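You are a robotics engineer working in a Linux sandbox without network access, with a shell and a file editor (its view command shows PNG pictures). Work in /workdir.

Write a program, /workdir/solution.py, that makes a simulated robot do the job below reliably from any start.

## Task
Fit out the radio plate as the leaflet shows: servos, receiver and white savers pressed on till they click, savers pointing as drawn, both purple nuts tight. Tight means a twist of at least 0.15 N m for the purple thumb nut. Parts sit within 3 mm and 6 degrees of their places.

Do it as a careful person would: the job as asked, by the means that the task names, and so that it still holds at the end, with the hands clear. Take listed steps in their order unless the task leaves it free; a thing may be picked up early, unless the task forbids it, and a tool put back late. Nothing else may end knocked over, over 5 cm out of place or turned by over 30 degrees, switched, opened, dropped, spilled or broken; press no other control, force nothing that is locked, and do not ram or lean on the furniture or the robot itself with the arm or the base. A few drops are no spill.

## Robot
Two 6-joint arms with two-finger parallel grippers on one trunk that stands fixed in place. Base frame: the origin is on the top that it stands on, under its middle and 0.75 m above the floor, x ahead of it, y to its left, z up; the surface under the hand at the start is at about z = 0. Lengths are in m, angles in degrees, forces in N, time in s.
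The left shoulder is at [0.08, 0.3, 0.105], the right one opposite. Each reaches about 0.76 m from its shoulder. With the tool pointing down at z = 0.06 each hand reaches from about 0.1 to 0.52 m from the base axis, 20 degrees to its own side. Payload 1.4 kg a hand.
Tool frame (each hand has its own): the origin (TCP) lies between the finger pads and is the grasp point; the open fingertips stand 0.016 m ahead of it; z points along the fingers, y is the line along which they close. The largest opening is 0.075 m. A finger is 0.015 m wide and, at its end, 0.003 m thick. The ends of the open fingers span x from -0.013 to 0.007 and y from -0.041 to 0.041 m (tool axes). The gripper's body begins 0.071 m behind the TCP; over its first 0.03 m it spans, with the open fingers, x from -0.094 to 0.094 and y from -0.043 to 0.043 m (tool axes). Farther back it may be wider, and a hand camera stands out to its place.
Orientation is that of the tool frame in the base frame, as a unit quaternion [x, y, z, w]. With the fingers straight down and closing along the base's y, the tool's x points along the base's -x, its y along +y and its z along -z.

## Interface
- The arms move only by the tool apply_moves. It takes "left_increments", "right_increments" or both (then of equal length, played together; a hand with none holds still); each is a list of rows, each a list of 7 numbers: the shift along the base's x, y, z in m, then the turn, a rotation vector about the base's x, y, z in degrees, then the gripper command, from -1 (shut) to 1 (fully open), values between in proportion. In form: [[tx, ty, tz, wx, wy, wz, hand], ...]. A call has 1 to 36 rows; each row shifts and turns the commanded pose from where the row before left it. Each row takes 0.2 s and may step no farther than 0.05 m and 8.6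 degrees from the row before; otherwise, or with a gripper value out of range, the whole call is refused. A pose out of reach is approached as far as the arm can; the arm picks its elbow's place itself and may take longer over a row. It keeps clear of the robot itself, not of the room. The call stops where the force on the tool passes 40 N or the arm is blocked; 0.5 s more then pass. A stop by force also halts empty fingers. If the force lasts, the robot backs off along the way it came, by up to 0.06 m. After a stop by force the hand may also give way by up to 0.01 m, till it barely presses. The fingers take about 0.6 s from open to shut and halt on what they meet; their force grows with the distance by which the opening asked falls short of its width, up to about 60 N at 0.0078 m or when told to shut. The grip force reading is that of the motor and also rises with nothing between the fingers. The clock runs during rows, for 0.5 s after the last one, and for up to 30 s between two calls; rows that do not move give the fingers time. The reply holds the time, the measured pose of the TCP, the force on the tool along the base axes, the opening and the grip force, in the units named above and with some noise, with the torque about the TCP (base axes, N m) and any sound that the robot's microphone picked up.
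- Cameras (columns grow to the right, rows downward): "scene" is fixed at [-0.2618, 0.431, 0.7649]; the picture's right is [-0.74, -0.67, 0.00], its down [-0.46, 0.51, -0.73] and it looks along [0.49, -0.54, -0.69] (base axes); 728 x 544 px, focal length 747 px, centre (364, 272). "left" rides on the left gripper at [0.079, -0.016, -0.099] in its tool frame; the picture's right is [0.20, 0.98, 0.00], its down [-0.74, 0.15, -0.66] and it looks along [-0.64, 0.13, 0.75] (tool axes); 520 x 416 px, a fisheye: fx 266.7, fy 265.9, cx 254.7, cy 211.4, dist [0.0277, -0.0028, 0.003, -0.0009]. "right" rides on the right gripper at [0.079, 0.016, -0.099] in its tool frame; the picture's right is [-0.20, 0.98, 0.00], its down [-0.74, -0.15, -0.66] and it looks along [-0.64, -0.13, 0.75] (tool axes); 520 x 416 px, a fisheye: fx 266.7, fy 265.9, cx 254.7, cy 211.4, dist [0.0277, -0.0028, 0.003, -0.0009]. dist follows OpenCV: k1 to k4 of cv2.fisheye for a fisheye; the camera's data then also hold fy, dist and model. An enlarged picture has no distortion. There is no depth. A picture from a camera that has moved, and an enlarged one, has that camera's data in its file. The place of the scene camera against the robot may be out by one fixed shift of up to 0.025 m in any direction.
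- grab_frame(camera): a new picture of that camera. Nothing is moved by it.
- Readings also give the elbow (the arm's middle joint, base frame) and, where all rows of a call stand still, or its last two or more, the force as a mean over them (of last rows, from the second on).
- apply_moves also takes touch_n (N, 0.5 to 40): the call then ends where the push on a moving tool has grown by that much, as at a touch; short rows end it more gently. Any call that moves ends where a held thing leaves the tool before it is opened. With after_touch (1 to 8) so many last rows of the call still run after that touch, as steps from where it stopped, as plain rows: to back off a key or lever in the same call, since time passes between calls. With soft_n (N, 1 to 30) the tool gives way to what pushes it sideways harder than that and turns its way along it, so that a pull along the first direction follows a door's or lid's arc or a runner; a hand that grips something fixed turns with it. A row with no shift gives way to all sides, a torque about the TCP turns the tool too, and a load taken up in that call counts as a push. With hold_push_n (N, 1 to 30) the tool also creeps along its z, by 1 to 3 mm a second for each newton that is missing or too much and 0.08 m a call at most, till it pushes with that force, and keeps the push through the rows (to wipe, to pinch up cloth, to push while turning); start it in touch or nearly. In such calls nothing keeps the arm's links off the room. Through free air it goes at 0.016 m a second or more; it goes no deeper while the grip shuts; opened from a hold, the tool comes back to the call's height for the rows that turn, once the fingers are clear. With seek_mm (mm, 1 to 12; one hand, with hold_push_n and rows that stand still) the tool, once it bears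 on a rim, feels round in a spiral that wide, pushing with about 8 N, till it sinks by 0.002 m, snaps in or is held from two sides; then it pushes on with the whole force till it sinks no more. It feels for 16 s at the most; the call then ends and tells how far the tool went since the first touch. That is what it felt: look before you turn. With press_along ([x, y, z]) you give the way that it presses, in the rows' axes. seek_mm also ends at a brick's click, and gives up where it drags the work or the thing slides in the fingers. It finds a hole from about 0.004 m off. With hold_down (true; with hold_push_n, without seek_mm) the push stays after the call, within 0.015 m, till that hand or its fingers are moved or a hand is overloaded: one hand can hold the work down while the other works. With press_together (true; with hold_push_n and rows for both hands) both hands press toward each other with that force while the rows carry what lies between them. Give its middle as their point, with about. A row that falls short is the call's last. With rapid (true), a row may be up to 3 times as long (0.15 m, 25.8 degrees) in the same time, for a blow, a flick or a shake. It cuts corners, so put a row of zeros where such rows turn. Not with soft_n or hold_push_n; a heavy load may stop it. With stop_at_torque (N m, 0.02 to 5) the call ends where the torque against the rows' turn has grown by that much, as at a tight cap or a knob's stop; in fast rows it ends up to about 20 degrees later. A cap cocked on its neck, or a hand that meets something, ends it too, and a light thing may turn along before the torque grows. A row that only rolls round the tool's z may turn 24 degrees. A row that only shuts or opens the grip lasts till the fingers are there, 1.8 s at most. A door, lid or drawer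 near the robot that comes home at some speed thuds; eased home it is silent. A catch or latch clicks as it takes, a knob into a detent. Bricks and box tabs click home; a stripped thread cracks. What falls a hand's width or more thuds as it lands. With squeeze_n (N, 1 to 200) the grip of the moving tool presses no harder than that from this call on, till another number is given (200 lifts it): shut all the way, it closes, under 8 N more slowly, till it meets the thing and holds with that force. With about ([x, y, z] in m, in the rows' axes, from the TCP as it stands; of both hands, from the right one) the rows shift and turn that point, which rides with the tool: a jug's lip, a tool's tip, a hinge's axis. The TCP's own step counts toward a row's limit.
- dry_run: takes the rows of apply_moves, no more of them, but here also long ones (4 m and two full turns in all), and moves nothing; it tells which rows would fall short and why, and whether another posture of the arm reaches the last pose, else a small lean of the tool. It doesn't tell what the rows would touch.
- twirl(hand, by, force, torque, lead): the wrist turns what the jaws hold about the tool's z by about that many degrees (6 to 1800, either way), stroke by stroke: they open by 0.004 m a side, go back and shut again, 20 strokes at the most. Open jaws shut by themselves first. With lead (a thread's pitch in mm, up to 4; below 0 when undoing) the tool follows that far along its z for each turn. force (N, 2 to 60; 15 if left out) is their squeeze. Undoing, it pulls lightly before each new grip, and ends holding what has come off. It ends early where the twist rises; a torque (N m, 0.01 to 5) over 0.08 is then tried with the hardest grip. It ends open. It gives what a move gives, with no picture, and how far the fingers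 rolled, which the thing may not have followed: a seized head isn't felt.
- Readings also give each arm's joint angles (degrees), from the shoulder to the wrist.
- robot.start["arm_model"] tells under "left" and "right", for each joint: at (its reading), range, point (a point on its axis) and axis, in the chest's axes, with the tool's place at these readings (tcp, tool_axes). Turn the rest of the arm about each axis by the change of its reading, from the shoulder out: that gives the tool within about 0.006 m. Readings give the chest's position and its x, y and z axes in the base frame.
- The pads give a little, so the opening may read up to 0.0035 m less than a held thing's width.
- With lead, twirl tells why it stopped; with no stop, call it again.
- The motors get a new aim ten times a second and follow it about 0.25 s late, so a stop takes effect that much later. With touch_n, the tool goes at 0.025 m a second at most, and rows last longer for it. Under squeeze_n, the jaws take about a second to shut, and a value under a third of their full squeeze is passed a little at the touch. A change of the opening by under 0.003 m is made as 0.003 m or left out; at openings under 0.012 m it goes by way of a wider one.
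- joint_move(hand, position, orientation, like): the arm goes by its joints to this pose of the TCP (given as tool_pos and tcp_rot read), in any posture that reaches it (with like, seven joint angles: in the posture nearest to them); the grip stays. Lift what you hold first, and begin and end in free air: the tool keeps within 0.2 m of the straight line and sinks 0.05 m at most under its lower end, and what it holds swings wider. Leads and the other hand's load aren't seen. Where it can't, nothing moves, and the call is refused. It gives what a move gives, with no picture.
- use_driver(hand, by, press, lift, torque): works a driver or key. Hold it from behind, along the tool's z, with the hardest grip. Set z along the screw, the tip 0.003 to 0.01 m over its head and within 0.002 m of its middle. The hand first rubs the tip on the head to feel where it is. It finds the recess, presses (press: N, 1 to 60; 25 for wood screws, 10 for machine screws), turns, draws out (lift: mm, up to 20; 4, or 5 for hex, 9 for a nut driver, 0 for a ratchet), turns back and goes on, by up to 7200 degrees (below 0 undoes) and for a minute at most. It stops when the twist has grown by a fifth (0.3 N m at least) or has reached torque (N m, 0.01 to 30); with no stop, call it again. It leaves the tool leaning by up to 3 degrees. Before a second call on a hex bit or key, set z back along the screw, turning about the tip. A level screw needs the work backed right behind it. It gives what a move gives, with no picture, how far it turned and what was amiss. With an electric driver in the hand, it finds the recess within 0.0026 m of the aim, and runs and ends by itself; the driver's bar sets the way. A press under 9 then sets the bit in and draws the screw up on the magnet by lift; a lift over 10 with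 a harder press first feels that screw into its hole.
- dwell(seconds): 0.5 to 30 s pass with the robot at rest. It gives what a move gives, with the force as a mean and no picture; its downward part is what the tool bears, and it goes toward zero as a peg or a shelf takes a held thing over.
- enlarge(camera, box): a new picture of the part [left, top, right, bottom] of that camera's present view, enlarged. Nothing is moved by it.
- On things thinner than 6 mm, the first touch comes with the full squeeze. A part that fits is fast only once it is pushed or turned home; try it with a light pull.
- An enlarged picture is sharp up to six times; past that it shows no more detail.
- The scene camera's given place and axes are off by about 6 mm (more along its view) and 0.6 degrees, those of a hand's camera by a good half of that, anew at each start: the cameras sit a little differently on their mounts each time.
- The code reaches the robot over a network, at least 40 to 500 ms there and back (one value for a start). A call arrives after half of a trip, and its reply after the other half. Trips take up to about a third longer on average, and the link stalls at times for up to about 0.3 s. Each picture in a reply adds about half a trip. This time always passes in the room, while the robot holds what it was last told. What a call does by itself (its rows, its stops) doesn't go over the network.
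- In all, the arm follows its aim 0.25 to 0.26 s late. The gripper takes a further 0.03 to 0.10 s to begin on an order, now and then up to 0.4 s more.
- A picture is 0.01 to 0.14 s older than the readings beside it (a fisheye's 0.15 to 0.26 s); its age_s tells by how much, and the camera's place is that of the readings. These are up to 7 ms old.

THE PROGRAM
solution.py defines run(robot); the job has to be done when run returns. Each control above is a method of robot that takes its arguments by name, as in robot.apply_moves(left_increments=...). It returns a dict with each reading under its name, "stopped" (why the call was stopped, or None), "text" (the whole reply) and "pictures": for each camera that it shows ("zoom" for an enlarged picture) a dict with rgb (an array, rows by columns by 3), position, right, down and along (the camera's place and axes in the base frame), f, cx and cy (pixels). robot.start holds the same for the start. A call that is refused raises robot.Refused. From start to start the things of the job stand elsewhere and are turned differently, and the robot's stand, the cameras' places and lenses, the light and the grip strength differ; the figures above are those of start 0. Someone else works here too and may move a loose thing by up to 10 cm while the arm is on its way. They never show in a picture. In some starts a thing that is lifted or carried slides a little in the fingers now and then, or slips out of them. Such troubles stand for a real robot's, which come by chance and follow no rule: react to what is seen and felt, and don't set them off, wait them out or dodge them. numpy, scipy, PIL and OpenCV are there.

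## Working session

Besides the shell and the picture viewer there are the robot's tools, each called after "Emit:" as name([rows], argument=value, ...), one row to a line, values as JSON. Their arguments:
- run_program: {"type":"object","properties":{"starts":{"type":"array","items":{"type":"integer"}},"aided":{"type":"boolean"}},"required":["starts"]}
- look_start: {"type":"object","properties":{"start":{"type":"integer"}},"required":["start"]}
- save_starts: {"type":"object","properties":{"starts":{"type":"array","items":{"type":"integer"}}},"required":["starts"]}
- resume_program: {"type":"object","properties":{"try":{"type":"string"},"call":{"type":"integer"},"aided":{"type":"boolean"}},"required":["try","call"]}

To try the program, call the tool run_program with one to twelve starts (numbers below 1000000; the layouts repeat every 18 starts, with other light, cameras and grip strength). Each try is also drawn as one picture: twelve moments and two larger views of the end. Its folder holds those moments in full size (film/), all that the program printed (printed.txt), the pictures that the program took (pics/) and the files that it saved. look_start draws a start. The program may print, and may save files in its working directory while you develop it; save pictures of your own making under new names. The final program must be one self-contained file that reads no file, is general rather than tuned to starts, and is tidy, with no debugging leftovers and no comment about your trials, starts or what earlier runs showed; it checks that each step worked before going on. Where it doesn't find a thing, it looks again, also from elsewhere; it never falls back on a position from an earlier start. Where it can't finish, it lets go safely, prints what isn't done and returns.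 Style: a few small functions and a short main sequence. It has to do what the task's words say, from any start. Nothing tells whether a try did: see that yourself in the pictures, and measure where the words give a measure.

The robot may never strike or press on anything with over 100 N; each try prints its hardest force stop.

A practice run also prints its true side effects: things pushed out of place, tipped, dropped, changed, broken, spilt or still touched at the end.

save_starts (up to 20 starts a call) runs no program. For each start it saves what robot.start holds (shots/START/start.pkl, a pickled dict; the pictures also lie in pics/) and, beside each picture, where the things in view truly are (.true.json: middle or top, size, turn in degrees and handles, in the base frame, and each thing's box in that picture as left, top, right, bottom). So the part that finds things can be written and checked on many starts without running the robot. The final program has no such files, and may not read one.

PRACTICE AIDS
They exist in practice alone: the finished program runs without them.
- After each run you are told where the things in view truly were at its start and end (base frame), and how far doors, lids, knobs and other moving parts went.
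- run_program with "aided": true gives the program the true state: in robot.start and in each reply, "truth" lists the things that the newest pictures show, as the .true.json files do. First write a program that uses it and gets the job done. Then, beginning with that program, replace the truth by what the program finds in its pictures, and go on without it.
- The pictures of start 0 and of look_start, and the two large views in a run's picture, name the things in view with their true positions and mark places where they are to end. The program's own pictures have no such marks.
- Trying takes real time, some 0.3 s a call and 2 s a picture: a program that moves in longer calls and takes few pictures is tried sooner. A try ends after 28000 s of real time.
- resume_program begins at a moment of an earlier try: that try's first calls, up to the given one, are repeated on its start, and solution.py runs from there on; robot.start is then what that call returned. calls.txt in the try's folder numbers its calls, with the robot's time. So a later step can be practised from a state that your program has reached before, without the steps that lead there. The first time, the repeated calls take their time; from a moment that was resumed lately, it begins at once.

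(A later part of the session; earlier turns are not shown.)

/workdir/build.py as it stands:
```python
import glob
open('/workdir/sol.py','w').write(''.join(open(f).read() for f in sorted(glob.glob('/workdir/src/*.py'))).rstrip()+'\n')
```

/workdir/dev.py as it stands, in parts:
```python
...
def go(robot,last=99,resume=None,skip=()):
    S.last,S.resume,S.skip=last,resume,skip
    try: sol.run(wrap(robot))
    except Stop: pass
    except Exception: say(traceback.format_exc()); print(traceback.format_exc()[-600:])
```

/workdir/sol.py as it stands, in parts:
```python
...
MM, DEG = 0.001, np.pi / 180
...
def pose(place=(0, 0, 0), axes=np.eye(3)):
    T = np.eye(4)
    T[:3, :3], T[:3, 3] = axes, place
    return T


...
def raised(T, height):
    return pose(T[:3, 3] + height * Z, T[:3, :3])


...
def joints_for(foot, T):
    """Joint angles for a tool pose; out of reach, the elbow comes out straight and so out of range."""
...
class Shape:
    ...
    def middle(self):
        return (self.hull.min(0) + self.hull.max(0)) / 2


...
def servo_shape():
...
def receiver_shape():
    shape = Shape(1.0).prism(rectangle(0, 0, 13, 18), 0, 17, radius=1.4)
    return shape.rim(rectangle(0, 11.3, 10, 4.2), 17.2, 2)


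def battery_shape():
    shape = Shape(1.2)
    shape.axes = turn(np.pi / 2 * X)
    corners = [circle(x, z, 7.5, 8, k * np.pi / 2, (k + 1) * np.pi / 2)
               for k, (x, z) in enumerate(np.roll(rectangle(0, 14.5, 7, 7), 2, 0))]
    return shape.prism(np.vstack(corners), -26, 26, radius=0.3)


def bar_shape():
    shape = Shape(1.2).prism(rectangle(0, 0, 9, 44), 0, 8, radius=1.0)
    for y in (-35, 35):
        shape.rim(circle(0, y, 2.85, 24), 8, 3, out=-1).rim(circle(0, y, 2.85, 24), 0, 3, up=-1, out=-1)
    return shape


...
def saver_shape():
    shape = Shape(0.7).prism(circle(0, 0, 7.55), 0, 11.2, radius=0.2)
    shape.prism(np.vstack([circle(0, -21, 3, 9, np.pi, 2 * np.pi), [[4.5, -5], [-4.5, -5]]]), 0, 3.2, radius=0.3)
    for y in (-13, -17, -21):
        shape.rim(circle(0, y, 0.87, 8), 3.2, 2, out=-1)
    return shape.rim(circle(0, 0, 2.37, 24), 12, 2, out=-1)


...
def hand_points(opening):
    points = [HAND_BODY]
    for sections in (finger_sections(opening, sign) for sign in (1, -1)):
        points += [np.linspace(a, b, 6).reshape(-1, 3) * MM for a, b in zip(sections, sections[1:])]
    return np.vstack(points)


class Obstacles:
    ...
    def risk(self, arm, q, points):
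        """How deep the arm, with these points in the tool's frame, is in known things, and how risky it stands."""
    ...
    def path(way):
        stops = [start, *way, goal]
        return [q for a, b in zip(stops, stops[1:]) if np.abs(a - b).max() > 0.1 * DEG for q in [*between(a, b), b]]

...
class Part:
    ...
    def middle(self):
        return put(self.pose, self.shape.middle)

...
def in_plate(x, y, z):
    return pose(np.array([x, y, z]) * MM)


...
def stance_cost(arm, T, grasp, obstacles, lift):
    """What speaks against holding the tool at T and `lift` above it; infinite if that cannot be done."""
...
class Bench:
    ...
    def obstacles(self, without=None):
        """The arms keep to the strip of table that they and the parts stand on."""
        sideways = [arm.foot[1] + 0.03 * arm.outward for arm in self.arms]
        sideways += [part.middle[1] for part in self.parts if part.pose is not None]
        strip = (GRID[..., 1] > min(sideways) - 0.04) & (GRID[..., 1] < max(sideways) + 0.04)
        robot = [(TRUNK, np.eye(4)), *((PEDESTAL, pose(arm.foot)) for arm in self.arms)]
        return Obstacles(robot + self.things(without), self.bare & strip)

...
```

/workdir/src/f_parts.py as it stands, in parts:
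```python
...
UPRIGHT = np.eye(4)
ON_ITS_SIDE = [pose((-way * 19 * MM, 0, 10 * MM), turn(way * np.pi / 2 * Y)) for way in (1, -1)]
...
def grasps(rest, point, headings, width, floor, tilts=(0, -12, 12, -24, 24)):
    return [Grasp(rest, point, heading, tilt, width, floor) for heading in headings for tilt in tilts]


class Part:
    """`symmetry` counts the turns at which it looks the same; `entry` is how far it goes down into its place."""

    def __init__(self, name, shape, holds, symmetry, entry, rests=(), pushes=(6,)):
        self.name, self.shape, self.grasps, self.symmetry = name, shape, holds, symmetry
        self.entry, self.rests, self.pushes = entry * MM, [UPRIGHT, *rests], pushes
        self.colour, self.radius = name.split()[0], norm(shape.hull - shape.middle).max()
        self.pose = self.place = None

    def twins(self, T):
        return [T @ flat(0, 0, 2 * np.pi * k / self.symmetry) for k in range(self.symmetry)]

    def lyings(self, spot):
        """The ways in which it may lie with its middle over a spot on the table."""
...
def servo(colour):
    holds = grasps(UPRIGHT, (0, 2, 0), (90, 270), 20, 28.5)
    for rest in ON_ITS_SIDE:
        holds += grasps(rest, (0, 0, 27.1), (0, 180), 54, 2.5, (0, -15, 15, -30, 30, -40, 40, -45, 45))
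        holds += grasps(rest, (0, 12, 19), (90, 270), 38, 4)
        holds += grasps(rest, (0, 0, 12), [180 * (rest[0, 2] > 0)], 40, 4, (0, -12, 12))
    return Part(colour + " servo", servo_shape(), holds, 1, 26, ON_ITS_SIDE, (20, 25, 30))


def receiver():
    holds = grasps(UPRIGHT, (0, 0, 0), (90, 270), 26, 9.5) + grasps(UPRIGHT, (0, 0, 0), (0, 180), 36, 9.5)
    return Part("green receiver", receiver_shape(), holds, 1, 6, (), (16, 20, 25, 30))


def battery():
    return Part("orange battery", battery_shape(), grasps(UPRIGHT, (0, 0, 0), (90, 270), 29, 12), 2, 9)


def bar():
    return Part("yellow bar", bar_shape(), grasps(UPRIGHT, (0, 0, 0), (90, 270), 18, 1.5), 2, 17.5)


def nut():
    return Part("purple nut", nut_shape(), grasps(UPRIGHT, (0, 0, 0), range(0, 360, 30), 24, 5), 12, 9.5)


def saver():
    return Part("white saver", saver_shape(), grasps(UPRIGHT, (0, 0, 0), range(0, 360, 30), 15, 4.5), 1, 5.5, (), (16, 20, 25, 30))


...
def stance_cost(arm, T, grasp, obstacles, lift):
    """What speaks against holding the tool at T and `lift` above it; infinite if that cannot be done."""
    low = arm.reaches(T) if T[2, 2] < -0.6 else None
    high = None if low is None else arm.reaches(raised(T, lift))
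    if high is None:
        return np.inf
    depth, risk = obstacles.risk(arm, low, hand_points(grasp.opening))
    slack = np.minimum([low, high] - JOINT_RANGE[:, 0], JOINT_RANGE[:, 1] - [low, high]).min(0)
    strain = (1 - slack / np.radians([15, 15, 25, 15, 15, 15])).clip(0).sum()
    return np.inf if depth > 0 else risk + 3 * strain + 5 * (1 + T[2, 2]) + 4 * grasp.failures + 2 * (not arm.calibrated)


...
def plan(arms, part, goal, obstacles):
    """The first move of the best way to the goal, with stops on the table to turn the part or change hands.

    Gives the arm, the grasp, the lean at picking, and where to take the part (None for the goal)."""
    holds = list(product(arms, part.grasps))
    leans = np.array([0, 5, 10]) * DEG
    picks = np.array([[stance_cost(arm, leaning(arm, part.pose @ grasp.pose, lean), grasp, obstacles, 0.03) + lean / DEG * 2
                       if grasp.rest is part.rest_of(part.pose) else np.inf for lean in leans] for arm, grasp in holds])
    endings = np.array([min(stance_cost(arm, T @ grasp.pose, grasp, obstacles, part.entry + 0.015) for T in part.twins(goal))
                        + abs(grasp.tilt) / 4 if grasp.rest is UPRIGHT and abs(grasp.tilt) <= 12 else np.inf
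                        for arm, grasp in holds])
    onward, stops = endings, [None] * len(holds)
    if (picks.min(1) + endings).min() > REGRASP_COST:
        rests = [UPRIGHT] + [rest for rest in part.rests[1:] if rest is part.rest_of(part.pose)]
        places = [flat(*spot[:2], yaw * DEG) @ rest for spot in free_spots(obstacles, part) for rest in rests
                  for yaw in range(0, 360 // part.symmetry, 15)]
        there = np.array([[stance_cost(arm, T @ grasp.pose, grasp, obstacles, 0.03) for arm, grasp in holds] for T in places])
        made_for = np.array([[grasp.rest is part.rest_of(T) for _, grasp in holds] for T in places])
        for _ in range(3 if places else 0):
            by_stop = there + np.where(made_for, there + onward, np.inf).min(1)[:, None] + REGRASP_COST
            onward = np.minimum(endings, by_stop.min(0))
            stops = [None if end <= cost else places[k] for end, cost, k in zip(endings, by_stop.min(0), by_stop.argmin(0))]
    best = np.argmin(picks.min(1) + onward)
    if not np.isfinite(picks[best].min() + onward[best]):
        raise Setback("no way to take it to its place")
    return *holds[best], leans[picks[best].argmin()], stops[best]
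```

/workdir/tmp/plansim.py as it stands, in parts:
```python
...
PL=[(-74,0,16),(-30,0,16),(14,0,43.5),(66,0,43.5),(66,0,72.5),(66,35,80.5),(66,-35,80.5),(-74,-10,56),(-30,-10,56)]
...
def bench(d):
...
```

```bash
cd /workdir; cat src/i_carry.py src/j_nuts.py src/k_main.py; cat tmp/plansim.py; cat tmp/p5.py; cat tmp/sum.sh
```

```text
# ---------------------------------------------------------------- picking and placing

OVER_THE_STUDS = 0.1
AIMS = np.vstack([np.zeros((4, 2)), circle(0, 0, 0.8, 4), circle(0, 0, 1.5, 6)]) * MM


class Carry:
    """A part that an arm has picked up; `held` is its pose in the tool's frame."""

    def __init__(self, bench, part, arm, grasp, lean):
        self.bench, self.part, self.arm, self.grasp = bench, part, arm, grasp
        arm.opening = grasp.opening
        bench.travel(arm, raised(leaning(arm, part.pose @ grasp.pose, lean), 0.03))
        bench.see_loose(arm, part)
        T = leaning(arm, part.pose @ grasp.pose, lean)
        grasp.failures += 1
        arm.land(raised(T, 0.014), 1.2 * MM)
        arm.glide(T, 3 * MM)
        arm.grip(0)
        if abs(arm.width - grasp.width + MM) > 3 * MM:
            raise Setback("the grasp missed")
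        arm.carry, self.held = self, inv(T) @ part.pose
        arm.glide(raised(arm.tool, 0.03))
        self.held = bench.see_held(arm, part, self.held)
        grasp.failures -= 1

    def let_go(self, room):
        self.arm.carry = None
        self.arm.grip(self.arm.width + room)
        self.arm.glide(raised(self.arm.tool, 0.033))

    def set_down(self, T):
        arm = self.arm
        self.bench.travel(arm, raised(T, 0.03) @ inv(self.held))
        with suppress(Setback):
            self.held = self.bench.see_held(arm, self.part, self.held)
            arm.land(raised(T, 0.005) @ inv(self.held), 3 * MM)
        arm.glide(raised(T, -0.002) @ inv(self.held), 2 * MM)
        arm.relax()
        self.part.pose = T
        self.let_go(0.016)

    def offset(self, place):
        """Looks how the part stands against a place on the plate."""
        arm, shape = self.arm, self.part.shape
        self.held = self.bench.see_held(arm, self.part, self.held)
        self.plate = self.bench.see_plate(arm, screens=[(shape, arm.tool @ self.held)], near=place)
        return gap(place, inv(self.plate) @ arm.tool @ self.held)

    def line_up(self, place, aim):
        """Holds the part just over the mouth of its place."""
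        for attempt in range(4):
            self.arm.land(self.plate @ pose((*aim, self.part.entry + 0.003)) @ place @ inv(self.held), 0.6 * MM)
            off = self.offset(place)
            if norm(off[:2] - aim) < (0.8 + 0.15 * attempt) * MM and norm(off[3:]) < 2 * DEG:
                break
        return off[2]

    def enter(self, place):
        """Feeds the part into the mouth of its place, lifting it and trying again if it catches."""
        arm, entry = self.arm, self.part.entry
        T = self.bench.plate @ place @ inv(self.held)
        self.bench.travel(arm, raised(T, entry + 0.012), T[2, 3] - place[2, 3] + OVER_THE_STUDS)
        self.offset(place)
        arm.glide(raised(self.plate @ place, entry + 0.012) @ inv(self.held))
        for aim in AIMS:
            height = self.line_up(place, aim)
            arm.glide(raised(arm.tool, entry - height - 0.006), 1.5 * MM)
            height = self.offset(place)[2]
            if height < entry - min(0.003, entry / 3):
                return height
            arm.glide(raised(arm.tool, entry + 0.004 - height), 2 * MM)
        raise Setback("it does not go in")


def fetch(bench, part, place):
    """Gets the part into a hand that can put it in its place."""
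    for _ in range(6):
        bench.search([part])
        if part.pose is None:
            raise Setback("it is not to be found")
        *choice, stop = plan(bench.arms, part, bench.plate @ place, bench.obstacles(part))
        say('PLAN', part.name, choice[0].side, choice[1].tilt, choice[2] / DEG, None if stop is None else stop[:3, 3] / MM)
        if not choice[0].calibrated:
            bench.look_about(choice[0])
            continue
        carry = Carry(bench, part, *choice)
        if stop is None:
            return carry
        carry.set_down(stop)
    raise Setback("no good hold on it")


def fit(bench, part, place):
    """Puts a part in its place and presses it home."""
    carry = fetch(bench, part, place)
    arm, snaps, obstacles = carry.arm, carry.arm.snaps, bench.obstacles(part)
    place = min(part.twins(place), key=lambda twin: stance_cost(
        arm, bench.plate @ twin @ inv(carry.held), carry.grasp, obstacles, part.entry + 0.012))
    height = carry.enter(place)
    arm.glide(raised(arm.tool, -height - 0.002), 3 * MM)
    for force in part.pushes:
        if arm.snaps == snaps:
            arm.press(force)
    if arm.snaps == snaps and (len(part.pushes) > 1 or norm(carry.offset(place)[:3]) > 3 * MM):
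        raise Setback("it does not go home")
    part.place = place
    carry.let_go(0.008)


# ---------------------------------------------------------------- the nuts

TWIST_LOOSE, TWIST_TIGHT, NOTCH = 0.18, 0.38, 3 * DEG


def stroke_for(bench, arm, nut, place, held):
    """The longest run of places, a notch apart, through which the arm can turn a nut clockwise."""
    obstacles, longest, run, roll = bench.obstacles(nut), [], [], -np.inf
    for angle in np.arange(0, 600 * DEG, NOTCH):
        T = bench.plate @ raised(place, 1.5 * MM) @ flat(0, 0, -angle) @ inv(held)
        roll, last_roll = joints_for(arm.foot, T)[5], roll
        free = abs(roll) < 100 * DEG and stance_cost(arm, T, nut.grasps[0], obstacles, 0) < 7
        run = (run if roll > last_roll else []) + [place @ flat(0, 0, -angle)] if free else []
        longest = max(longest, run, key=len)
    return longest


def wind(arm, poses):
    """Turns the tool through the poses: briskly, but notch by notch while it feels a twist.

    Gives the angle turned, and whether the nut came tight."""
    path, k, easy, stiff, hard = [joints_for(arm.foot, T) for T in poses], 1, 0, 0, 0
    while k < len(path) and hard < 2 and stiff < 12:
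        if easy < 3:
            arm.follow([path[k]])
            twist = arm.reply[arm.side + "_moment"][2]
            say('twist', k, twist)
            easy, stiff = (easy + 1, 0) if twist < TWIST_LOOSE else (0, stiff + 1)
            k, hard = k + 1, hard + 1 if twist > TWIST_TIGHT else 0
        else:
            arm.follow(path[k:k + 4] + path[k + 4:-1:2] + path[-1:], stop_at_torque=0.25)
            k, easy = max(k + 1, np.abs(np.array(path)[:, 5] - arm.joints[5]).argmin() + 2), 0
    arm.relax()
    return k * NOTCH, hard == 2


def start_nut(bench, nut, place):
    """Sets a nut on its stud and gives it a first turn."""
    carry = fetch(bench, nut, place)
    stroke = stroke_for(bench, carry.arm, nut, place, carry.held)
    if not stroke:
        raise Setback("no room to turn it")
    height = carry.enter(stroke[0])
    nut.place = place
    nut.turned, _ = wind(carry.arm, [raised(carry.plate @ T, height - 0.002) @ inv(carry.held) for T in stroke])
    carry.let_go(0.016)


def turn_nut(bench, nut):
    """One stroke on a nut that is on its stud; tells whether it came tight."""
    choices = [(arm, grasp, stroke_for(bench, arm, nut, nut.place, inv(grasp.pose)))
               for arm in bench.arms for grasp in nut.grasps[:3]]
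    arm, grasp, stroke = max(choices, key=lambda c: len(c[2]) * (3 - 2 * c[0].parked) / (1 + abs(c[1].tilt) / 30))
    if not stroke:
        raise Setback("no room to turn it")
    bench.calibrate(arm)
    arm.opening = grasp.opening
    start = bench.plate @ stroke[0] @ grasp.pose
    bench.travel(arm, start, start[2, 3] + 0.024)
    plate = bench.see_plate(arm, near=nut.place)
    poses = [raised(plate @ place @ grasp.pose, max(0.5, 2 - 0.2 * k) * MM) for k, place in enumerate(stroke)]
    arm.land(poses[0], 1 * MM, 3)
    arm.grip(0)
    if abs(arm.width - grasp.width + MM) > 3 * MM:
        raise Setback("the grasp missed")
    angle, tight = wind(arm, poses)
    nut.turned += angle
    say('NUT', nut.place[1, 3], round(nut.turned / DEG), tight)
    arm.grip(grasp.opening)
    arm.glide(raised(arm.tool, 0.022))
    return tight


def tighten(bench, nuts):
    """Runs the nuts down by turns, since the bar would tip on the battery, and tries each once more at the end."""
    for _ in range(2):
        loose = list(nuts)
        while loose:
            nut = min(loose, key=lambda nut: nut.turned)
            if nut.turned > 10 * 2 * np.pi:
                raise Setback("a nut does not come tight")
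            if turn_nut(bench, nut):
                loose.remove(nut)


# ---------------------------------------------------------------- the job

TRIES = 8


def recover(bench):
    """Backs off, looks about and puts down what is still held."""
    for arm in bench.arms:
        if arm.carry and arm.carry.part.place is None and arm.width < 4 * MM:
            arm.carry.part.pose = arm.carry = None
        if not arm.carry or arm.carry.part.place is not None:
            arm.carry = None
            arm.grip(max(arm.opening, arm.width + 0.012))
        if not arm.parked:
            arm.glide(raised(arm.tool, 0.03))
    bench.take_stock()
    for carry in [arm.carry for arm in bench.arms if arm.carry]:
        obstacles = bench.obstacles(carry.part)
        places = [T for spot in free_spots(obstacles, carry.part) for T in carry.part.lyings(spot)]
        carry.set_down(min(places, key=lambda T: stance_cost(carry.arm, T @ inv(carry.held), carry.grasp, obstacles, 0.03)))


def attempt(bench, step, *arguments):
    """Runs a step, and again after each setback."""
    for number in range(TRIES):
        try:
            if number:
                recover(bench)
            return step(bench, *arguments)
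        except Setback as setback:
            say('SETBACK', setback)
            if number == TRIES - 1:
                raise


def run(robot):
    parts = [servo("blue"), servo("red"), receiver(), battery(), bar(), nut(), nut(), saver(), saver()]
    steering, throttle, radio, pack, clamp, *nuts, first_saver, second_saver = parts
    steps = [("finding the plate and the parts", Bench.get_ready),
             ("the steering servo", fit, steering, in_plate(-74, 0, 16)),
             ("the speed servo", fit, throttle, in_plate(-30, 0, 16)),
             ("the receiver", fit, radio, in_plate(14, 0, 43.5)),
             ("the battery", fit, pack, in_plate(66, 0, 43.5)),
             ("the battery bar", fit, clamp, in_plate(66, 0, 72.5)),
             ("the first nut", start_nut, nuts[0], in_plate(66, 35, 80.5)),
             ("the second nut", start_nut, nuts[1], in_plate(66, -35, 80.5)),
             ("tightening the nuts", tighten, nuts),
             ("the steering saver", fit, first_saver, in_plate(-74, -10, 56)),
             ("the speed saver", fit, second_saver, in_plate(-30, -10, 56))]
    bench = Bench(robot, parts)
    try:
        while steps:
            attempt(bench, *steps[0][1:])
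            steps.pop(0)
        print("The radio plate is fitted out.")
    except (Setback, robot.Refused) as trouble:
        print(f"Not done ({trouble}): {', '.join(name for name, *_ in steps)}.")
        with suppress(Setback, robot.Refused):
            recover(bench)
    for arm in bench.arms:
        with suppress(Setback, robot.Refused):
            bench.park(arm)
"""Plans the whole job offline on saved benches."""
from sol import *; import sol,pickle,time,glob,sys
from harness import load
sol.say=lambda *a:None
np.set_printoptions(precision=0,suppress=True,linewidth=220,floatmode='fixed')
PL=[(-74,0,16),(-30,0,16),(14,0,43.5),(66,0,43.5),(66,0,72.5),(66,35,80.5),(66,-35,80.5),(-74,-10,56),(-30,-10,56)]
class R: pass
def bench(d):
    old=pickle.load(open(d+'/ck_1.pkl','rb')); r=R(); r.start=pickle.load(open('shots/0/start.pkl','rb'))
    b=Bench(r,[servo("blue"), servo("red"), receiver(), battery(), bar(), nut(), nut(), saver(), saver()])
    b.bare=old.bare; b.state[-3:]=old.state[-3:]
    for p,q in zip(b.parts,old.parts):
        p.pose=q.pose
        if p.pose is not None: p.pose[2,3]-=put(p.pose,p.shape.hull)[:,2].min()
    b.arms[0].calibrated=True
    return b
def sim(b,verbose=False):
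    out=[]
    for part,pl in zip(b.parts,PL):
        place=in_plate(*pl); s=''
        if part.pose is None or norm(part.middle[:2])>.76: out.append('?'); continue
        for k in range(6):
            o=b.obstacles(part)
            try: arm,g,lean,stop=plan(b.arms,part,b.plate@place,o)
            except Setback: s+='NOWAY@%s'%(part.middle[:2]/MM); break
            c1=stance_cost(arm,leaning(arm,part.pose@g.pose,lean),g,o,.03)
            c2=stance_cost(arm,stop@g.pose,g,o,.03) if stop is not None else min(stance_cost(arm,T@g.pose,g,o,part.entry+.015) for T in part.twins(b.plate@place))
            s+='%s%d/%d%s(%.0f,%.0f)'%(arm.side[0],g.width/MM,g.tilt,'+%d'%(lean/DEG) if lean else '',c1,c2)
            if stop is None: break
            s+='>'; part.pose=stop
        if 'nut' in part.name: s+=' st%d'%(3*max(len(stroke_for(b,a,part,place,inv(g.pose))) for a in b.arms for g in part.grasps[:3]))
        part.place=place; out.append(s)
    return out
if __name__=='__main__':
    for d in sorted(sum((glob.glob('runs/%s_start*'%r) for r in sys.argv[1:]),[])):
        if glob.glob(d+'/ck_1.pkl'): print(int(d.split('start')[1])%18,' | '.join(sim(bench(d))),flush=True)
import sys; sys.path.insert(0,'tmp')
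from plansim import *
b=bench('runs/032_start41'); p=b.parts[0]; o=b.obstacles(p); arm=b.arms[0]
for g in p.grasps:
    if g.rest is p.rest_of(p.pose):
        T=p.pose@g.pose; q=joints_for(arm.foot,T)
        if abs(q[5])<2.1: print(int(g.width/MM),g.tilt,q/DEG,'%.3f %.1f'%o.risk(arm,q,hand_points(g.opening)),'%.1f'%stance_cost(arm,T,g,o,.03))
for d in ('032_start41','032_start38','032_start44'):
  b=bench('runs/'+d); arm=b.arms[0]
  for p,pl in zip(b.parts[:5],PL): p.place=in_plate(*pl)
  n=b.parts[5]; o=b.obstacles(n); g=n.grasps[0]
  for y in (35,-35):
    print(d,y,put(b.plate,[.066,y*MM,0])/MM)
    for a in range(0,360,30):
        T=b.plate@in_plate(66,y,82)@flat(0,0,-a*DEG)@g.pose; q=joints_for(arm.foot,T)
        if abs(q[5])<2.: print('  ',q/DEG,'%.3f %.1f'%o.risk(arm,q,hand_points(g.opening)),'%.1f'%stance_cost(arm,T,g,o,.022))
# short digest of runs: tmp/sum.sh 031
for d in /workdir/runs/$1_start*; do echo "== $(basename $d): $(grep -c . $d/log.txt) lines, last step $(grep STEP $d/log.txt | tail -1)"; grep -E "SETBACK|Traceback|Error|>>" $d/log.txt | grep -v -E "heard: snap$|torque grew" | sed 's/; the commanded pose.*//; s/apply_moves//' | cut -c1-${2:-170} | head -${3:-12}; done
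```

```bash
cd /workdir; cp -r src tmp/src_v2; python3 build.py; cat > tmp/p6.py <<'EOF'
import sys; sys.path.insert(0,'tmp')
from plansim import *
for d,k in (('032_start44',3),('032_start47',4)):
    b=bench('runs/'+d)
    for p,pl in zip(b.parts[:k],PL): p.place=in_plate(*pl)
    p=b.parts[k]; o=b.obstacles(p); print(d,p.name,p.middle/MM,np.arctan2(*p.pose[1::-1,0])/DEG,'plate',b.state[18:20]/MM,b.state[20]/DEG)
    print([(q.name,(q.middle[:2]/MM).round()) for q in b.parts if q.place is None and q.pose is not None])
    for arm in b.arms[:1]:
      for g in p.grasps:
        T=p.pose@g.pose; q=joints_for(arm.foot,T)
        print(int(g.width/MM),g.tilt,q/DEG,joints_for(arm.foot,raised(T,.03))/DEG,'%.3f %.1f'%o.risk(arm,q,hand_points(g.opening)),'%.1f'%stance_cost(arm,T,g,o,.03))
EOF
./py tmp/p6.py
```

```text
032_start44 orange battery [ 152. -349.   15.] 35.60074408196946 plate [ 333. -180.] 82.70128063201237
[('orange battery', array([ 152., -349.])), ('yellow bar', array([ 179., -531.])), ('purple nut', array([ 470., -403.])), ('purple nut', array([ 356., -584.])), ('white saver', array([ 416., -319.])), ('white saver', array([ 230., -161.]))]
29 0 [ -12.  -50.  155.   75.   90. -137.] [ -12.  -50.  148.   82.   90. -137.] 0.082 16.8 inf
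29 -12 [ -27.  -35.  150.   76.   84. -153.] [ -27.  -37.  143.   84.   84. -153.] 0.048 12.4 inf
29 12 [  19.  -60.  159.   77.  101. -107.] [  19.  -58.  152.   83.  101. -107.] 0.098 19.3 inf
29 -24 [ -35.  -20.  144.   79.   82. -162.] [ -35.  -23.  138.   87.   82. -162.] 0.003 4.5 inf
29 24 [ 59. -52. 163.  79. 112. -65.] [ 59. -52. 156.  86. 112. -65.] 0.113 25.7 inf
29 0 [-36. -26. 147.  59.  90.  19.] [-36. -28. 141.  67.  90.  19.] 0.028 8.1 inf
29 -12 [-29. -42. 152.  59.  95.  25.] [-29. -42. 145.  66.  95.  25.] 0.050 7.2 inf
29 12 [-39. -12. 141.  62.  87.  15.] [-39. -14. 136.  70.  87.  15.] 0.022 7.1 inf
29 -24 [-16. -57. 156.  61. 105.  36.] [-16. -56. 149.  67. 105.  36.] 0.067 4.2 inf
29 24 [-42.   2. 135.  67.  85.  12.] [-42.  -1. 130.  74.  85.  12.] 0.009 4.6 inf
032_start47 yellow bar [ 186. -224.    4.] 120.46533080405693 plate [257. -72.] -93.89398131139258
[('yellow bar', array([ 186., -224.])), ('purple nut', array([ 289., -224.])), ('purple nut', array([408., -87.])), ('white saver', array([399.,  48.])), ('white saver', array([163., -21.]))]
18 0 [  31.  -38.  154.   64.   90. -179.] [  31.  -39.  148.   71.   90. -179.] -0.002 5.2 inf
18 -12 [  31.  -22.  146.   68.   90. -179.] [  31.  -24.  140.   76.   90. -179.] -0.009 0.8 inf
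18 12 [  32.  -57.  162.   63.   90. -179.] [  32.  -56.  155.   70.   90. -179.] 0.081 26.6 inf
18 -24 [  31.   -8.  137.   74.   90. -180.] [  31.  -10.  132.   82.   90. -180.] 0.000 0.7 inf
18 24 [  33.  -80.  168.   68.   91. -178.] [  33.  -76.  161.   71.   91. -178.] 0.104 48.1 inf
18 0 [ 31. -13. 141.  52.  90.   0.] [ 31. -16. 136.  60.  90.   0.] 0.009 6.2 inf
18 -12 [ 31. -28. 149.  47.  90.   1.] [ 31. -30. 143.  55.  90.   1.] 0.061 11.7 inf
18 12 [ 31.   1. 133.  59.  90.   0.] [ 31.  -3. 128.  66.  90.   0.] 0.017 3.5 inf
18 -24 [ 31. -45. 157.  44.  90.   1.] [ 31. -46. 150.  52.  90.   1.] 0.087 24.2 inf
18 24 [ 31.  13. 124.  66.  90.   0.] [ 31.  10. 121.  73.  90.   0.] 0.037 5.5 inf
```

```bash
cd /workdir; python3 - <<'EOF'
import re
p='src/f_parts.py'; s=open(p).read()
s=s.replace('''    """`symmetry` counts the turns at which it looks the same; `entry` is how far it goes down into its place."""

    def __init__(self, name, shape, holds, symmetry, entry, rests=(), pushes=(6,)):
        self.name, self.shape, self.grasps, self.symmetry = name, shape, holds, symmetry
''','''    """It is fitted with one of `holds`; `spares` only serve to move it about on the table.

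    `symmetry` counts the turns at which it looks the same; `entry` is how far it goes down into its place."""

    def __init__(self, name, shape, holds, spares, symmetry, entry, rests=(), pushes=(6,)):
        self.name, self.shape, self.symmetry = name, shape, symmetry
        self.grasps, self.fitting_grasps = holds + spares, [grasp for grasp in holds if abs(grasp.tilt) <= 12]
''')
s=s.replace('''    holds = grasps(UPRIGHT, (0, 2, 0), (90, 270), 20, 28.5)
    for rest in ON_ITS_SIDE:
        holds += grasps(rest, (0, 0, 27.1), (0, 180), 54, 2.5, (0, -15, 15, -30, 30, -40, 40, -45, 45))
        holds += grasps(rest, (0, 12, 19), (90, 270), 38, 4)
        holds += grasps(rest, (0, 0, 12), [180 * (rest[0, 2] > 0)], 40, 4, (0, -12, 12))
    return Part(colour + " servo", servo_shape(), holds, 1, 26, ON_ITS_SIDE, (20, 25, 30))
''','''    holds, spares = grasps(UPRIGHT, (0, 2, 0), (90, 270), 20, 28.5), []
    for rest in ON_ITS_SIDE:
        spares += grasps(rest, (0, 0, 27.1), (0, 180), 54, 2.5, (0, -15, 15, -30, 30, -40, 40, -45, 45))
        spares += grasps(rest, (0, 12, 19), (90, 270), 38, 4)
        spares += grasps(rest, (0, 0, 12), [180 * (rest[0, 2] > 0)], 40, 4, (0, -12, 12))
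    return Part(colour + " servo", servo_shape(), holds, spares, 1, 26, ON_ITS_SIDE, (20, 25, 30))
''')
s=s.replace('receiver_shape(), holds, 1, 6,','receiver_shape(), holds, [], 1, 6,')
s=s.replace('''    return Part("orange battery", battery_shape(), grasps(UPRIGHT, (0, 0, 0), (90, 270), 29, 12), 2, 9)
''','''    holds, spares = grasps(UPRIGHT, (0, 0, 0), (90, 270), 29, 12), grasps(UPRIGHT, (0, 0, 0), (0, 180), 52, 10)
    return Part("orange battery", battery_shape(), holds, spares, 2, 9)
''')
s=s.replace('''    return Part("yellow bar", bar_shape(), grasps(UPRIGHT, (0, 0, 0), (90, 270), 18, 1.5), 2, 17.5)
''','''    holds, *spares = (grasps(UPRIGHT, (0, y, 0), (90, 270), 18, 1.5) for y in (0, -25, 25))
    return Part("yellow bar", bar_shape(), holds, sum(spares, []), 2, 17.5)
''')
s=s.replace('''range(0, 360, 30), 24, 5), 12, 9.5)''','''range(0, 360, 30), 24, 5), [], 12, 9.5)''')
s=s.replace('''    return Part("white saver", saver_shape(), grasps(UPRIGHT, (0, 0, 0), range(0, 360, 30), 15, 4.5), 1, 5.5, (), (16, 20, 25, 30))
''','''    holds = grasps(UPRIGHT, (0, 0, 0), range(0, 360, 30), 15, 4.5)
    return Part("white saver", saver_shape(), holds, [], 1, 5.5, (), (16, 20, 25, 30))
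''')
s=s.replace('''+ abs(grasp.tilt) / 4 if grasp.rest is UPRIGHT and abs(grasp.tilt) <= 12 else np.inf
                        for arm, grasp in holds])''','''+ abs(grasp.tilt) / 4 if grasp in part.fitting_grasps else np.inf for arm, grasp in holds])''')
s=s.replace('''    return np.inf if depth > 0 else risk + 3 * strain + 5 * (1 + T[2, 2]) + 4 * grasp.failures + 2 * (not arm.calibrated)
''','''    cost = risk + 3 * strain + 5 * (1 + T[2, 2]) + 4 * grasp.failures + 2 * (not arm.calibrated)
    return cost if depth <= 0 else cost + 40 + 5 * depth / MM if depth < 0.01 else np.inf
''')
open(p,'w').write(s)
EOF
python3 build.py; time ./py tmp/plansim.py 032 033
```

```text
0 r54/-45(2,2)>r20/0(2,1) | r54/-40(2,2)>r20/0(1,1) | r26/0(0,1) | r29/0(0,1) | r18/0(1,1) | r24/0(0,1) st243 | r24/0(2,1) st231 | r15/0(0,0) | r15/0(0,0)
1 r38/0(0,0)>r54/-40(2,2)>r20/0(0,4) | l38/-12(136,2)>r54/40(2,2)>r20/0(0,3) | l36/0(3,2) | r29/0(2,1) | r18/0(1,2) | r24/0(0,1) st216 | r24/0(0,1) st219 | r15/-12(0,1) | r15/0(0,2)
2 r40/0(0,0)>r54/-45(2,2)>r20/0(0,1) | r54/-15(1,1)>r54/-45(2,1)>r20/0(0,1) | r36/0(0,0) | r29/0(1,1) | r18/0(1,1) | r24/0(0,1) st246 | r24/0(1,2) st243 | r15/0(0,0) | r15/0(0,0)
3 r54/-15(1,1)>r54/40(2,2)>r20/0(0,1) | r38/12(0,0)>r54/-45(2,1)>r20/0(1,1) | r26/12(3,2) | r29/0(0,1) | r18/0(1,1) | r24/0(0,1) st246 | r24/0(2,1) st261 | r15/12(3,2) | r15/0(0,0)
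4 r40/12(0,0)>r54/40(2,2)>r20/0(0,1) | l54/-45(26,4)>r54/-45(2,1)>r20/0(2,1) | r36/0(0,1) | r29/0(0,1) | r18/0(1,1) | r24/0(0,1) st216 | r24/0(1,1) st234 | r15/0(0,0) | r15/-24(1,1)>r15/0(0,0)
5 r54/15(5,1)>r54/40(2,2)>r20/0(0,1) | r54/0(1,1)>r54/40(2,2)>r20/0(0,1) | r36/0+5(3,1) | r29/0(0,1) | r18/0(1,3) | r24/0(0,2) st201 | r24/0(1,1) st213 | r15/0(0,0) | l15/-12(6,2)>r15/0(0,0)
6 r40/-12(1,0)>r54/-45(2,1)>r20/0(0,1) | r40/-12(0,0)>r54/40(2,2)>r20/0(0,1) | l26/24(7,2)>r36/0(0,0) | r29/0(0,1) | r18/0(1,1) | r24/0(2,1) st240 | l24/-12(2,2)>r24/0(0,1) st240 | l15/0(2,2) | r15/0(0,0)
7 r54/0(1,1)>r54/-45(2,1)>r20/0(0,1) | l54/-40(7,4)>r20/0(0,1) | r36/-12(0,0) | r29/0(4,1) | r18/0(7,1) | r24/0(0,1) st243 | r24/0(2,1) st240 | r15/0(1,1) | r15/0(0,0)
8 r54/40(3,2)>r20/0(0,1) | r38/0(0,0)>r54/-45(2,1)>r20/0(0,1) | r36/12(5,3) | r52/24(0,0)>r29/0(0,1) | r18/0(1,2) | r24/0(0,1) st213 | r24/12(6,0) st213 | r15/0(0,0) | r15/0(0,0)
9 r54/-40(2,2)>r20/0(0,1) | r54/-45(3,1)>r20/0(0,1) | r36/0(0,0) | r29/0(2,1) | r18/0(1,1) | r24/-12(0,0) st246 | r24/-12(5,0) st243 | r15/0(1,0) | r15/0(0,0)
10 r54/-45(2,1)>r20/0(0,1) | l54/-45(4,3)>r20/0(0,1) | r36/0(0,1) | r29/0(0,1) | r18/0(5,1) | r24/0(0,1) st216 | r24/0(0,1) st237 | r15/0(0,0) | r15/0(0,0)
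11 l54/-40(4,4)>r20/0(0,1) | r38/-12(0,0)>r54/40(2,2)>r20/0(0,1) | l26/-12(3,3) | r29/0(0,1) | r18/0+5(61,1)>r18/0(1,1) | r24/0(0,1) st219 | r24/0(0,1) st240 | r15/-12(1,0) | r15/0(1,0)
12 r54/-45(2,2)>r20/0(0,1) | r54/-40(2,2)>r20/0(0,1) | r26/0(0,1) | r29/0(0,1) | r18/0(1,1) | r24/0(0,1) st246 | r24/-12(3,0) st228 | r15/0(0,0) | r15/0(0,0)
13 r54/-40(2,2)>r20/0(1,1) | r54/-45(3,3)>r20/0(0,1) | r36/0(0,0) | r29/0(0,1) | r18/0(1,1) | r24/0(0,1) st228 | r24/0(0,1) st168 | r15/0(0,0) | r15/0(0,0)
14 r38/-12(0,0)>r54/-45(2,1)>r20/0(0,1) | l54/-40(4,4)>r20/0(0,1) | r36/0(0,0) | r29/0(0,1) | r18/0(1,1) | r24/0(5,1) st216 | r24/0(0,1) st240 | r15/0(1,0) | r15/0(3,0)
real	2m30.518s
user	2m30.072s
sys	0m0.572s
```

```bash
cd /workdir; cat > solution.py <<'EOF'
import sys; sys.path.insert(0,'/workdir')
import dev
def run(robot): dev.go(robot,skip=(9,))
EOF
```

```text
(no output)
```

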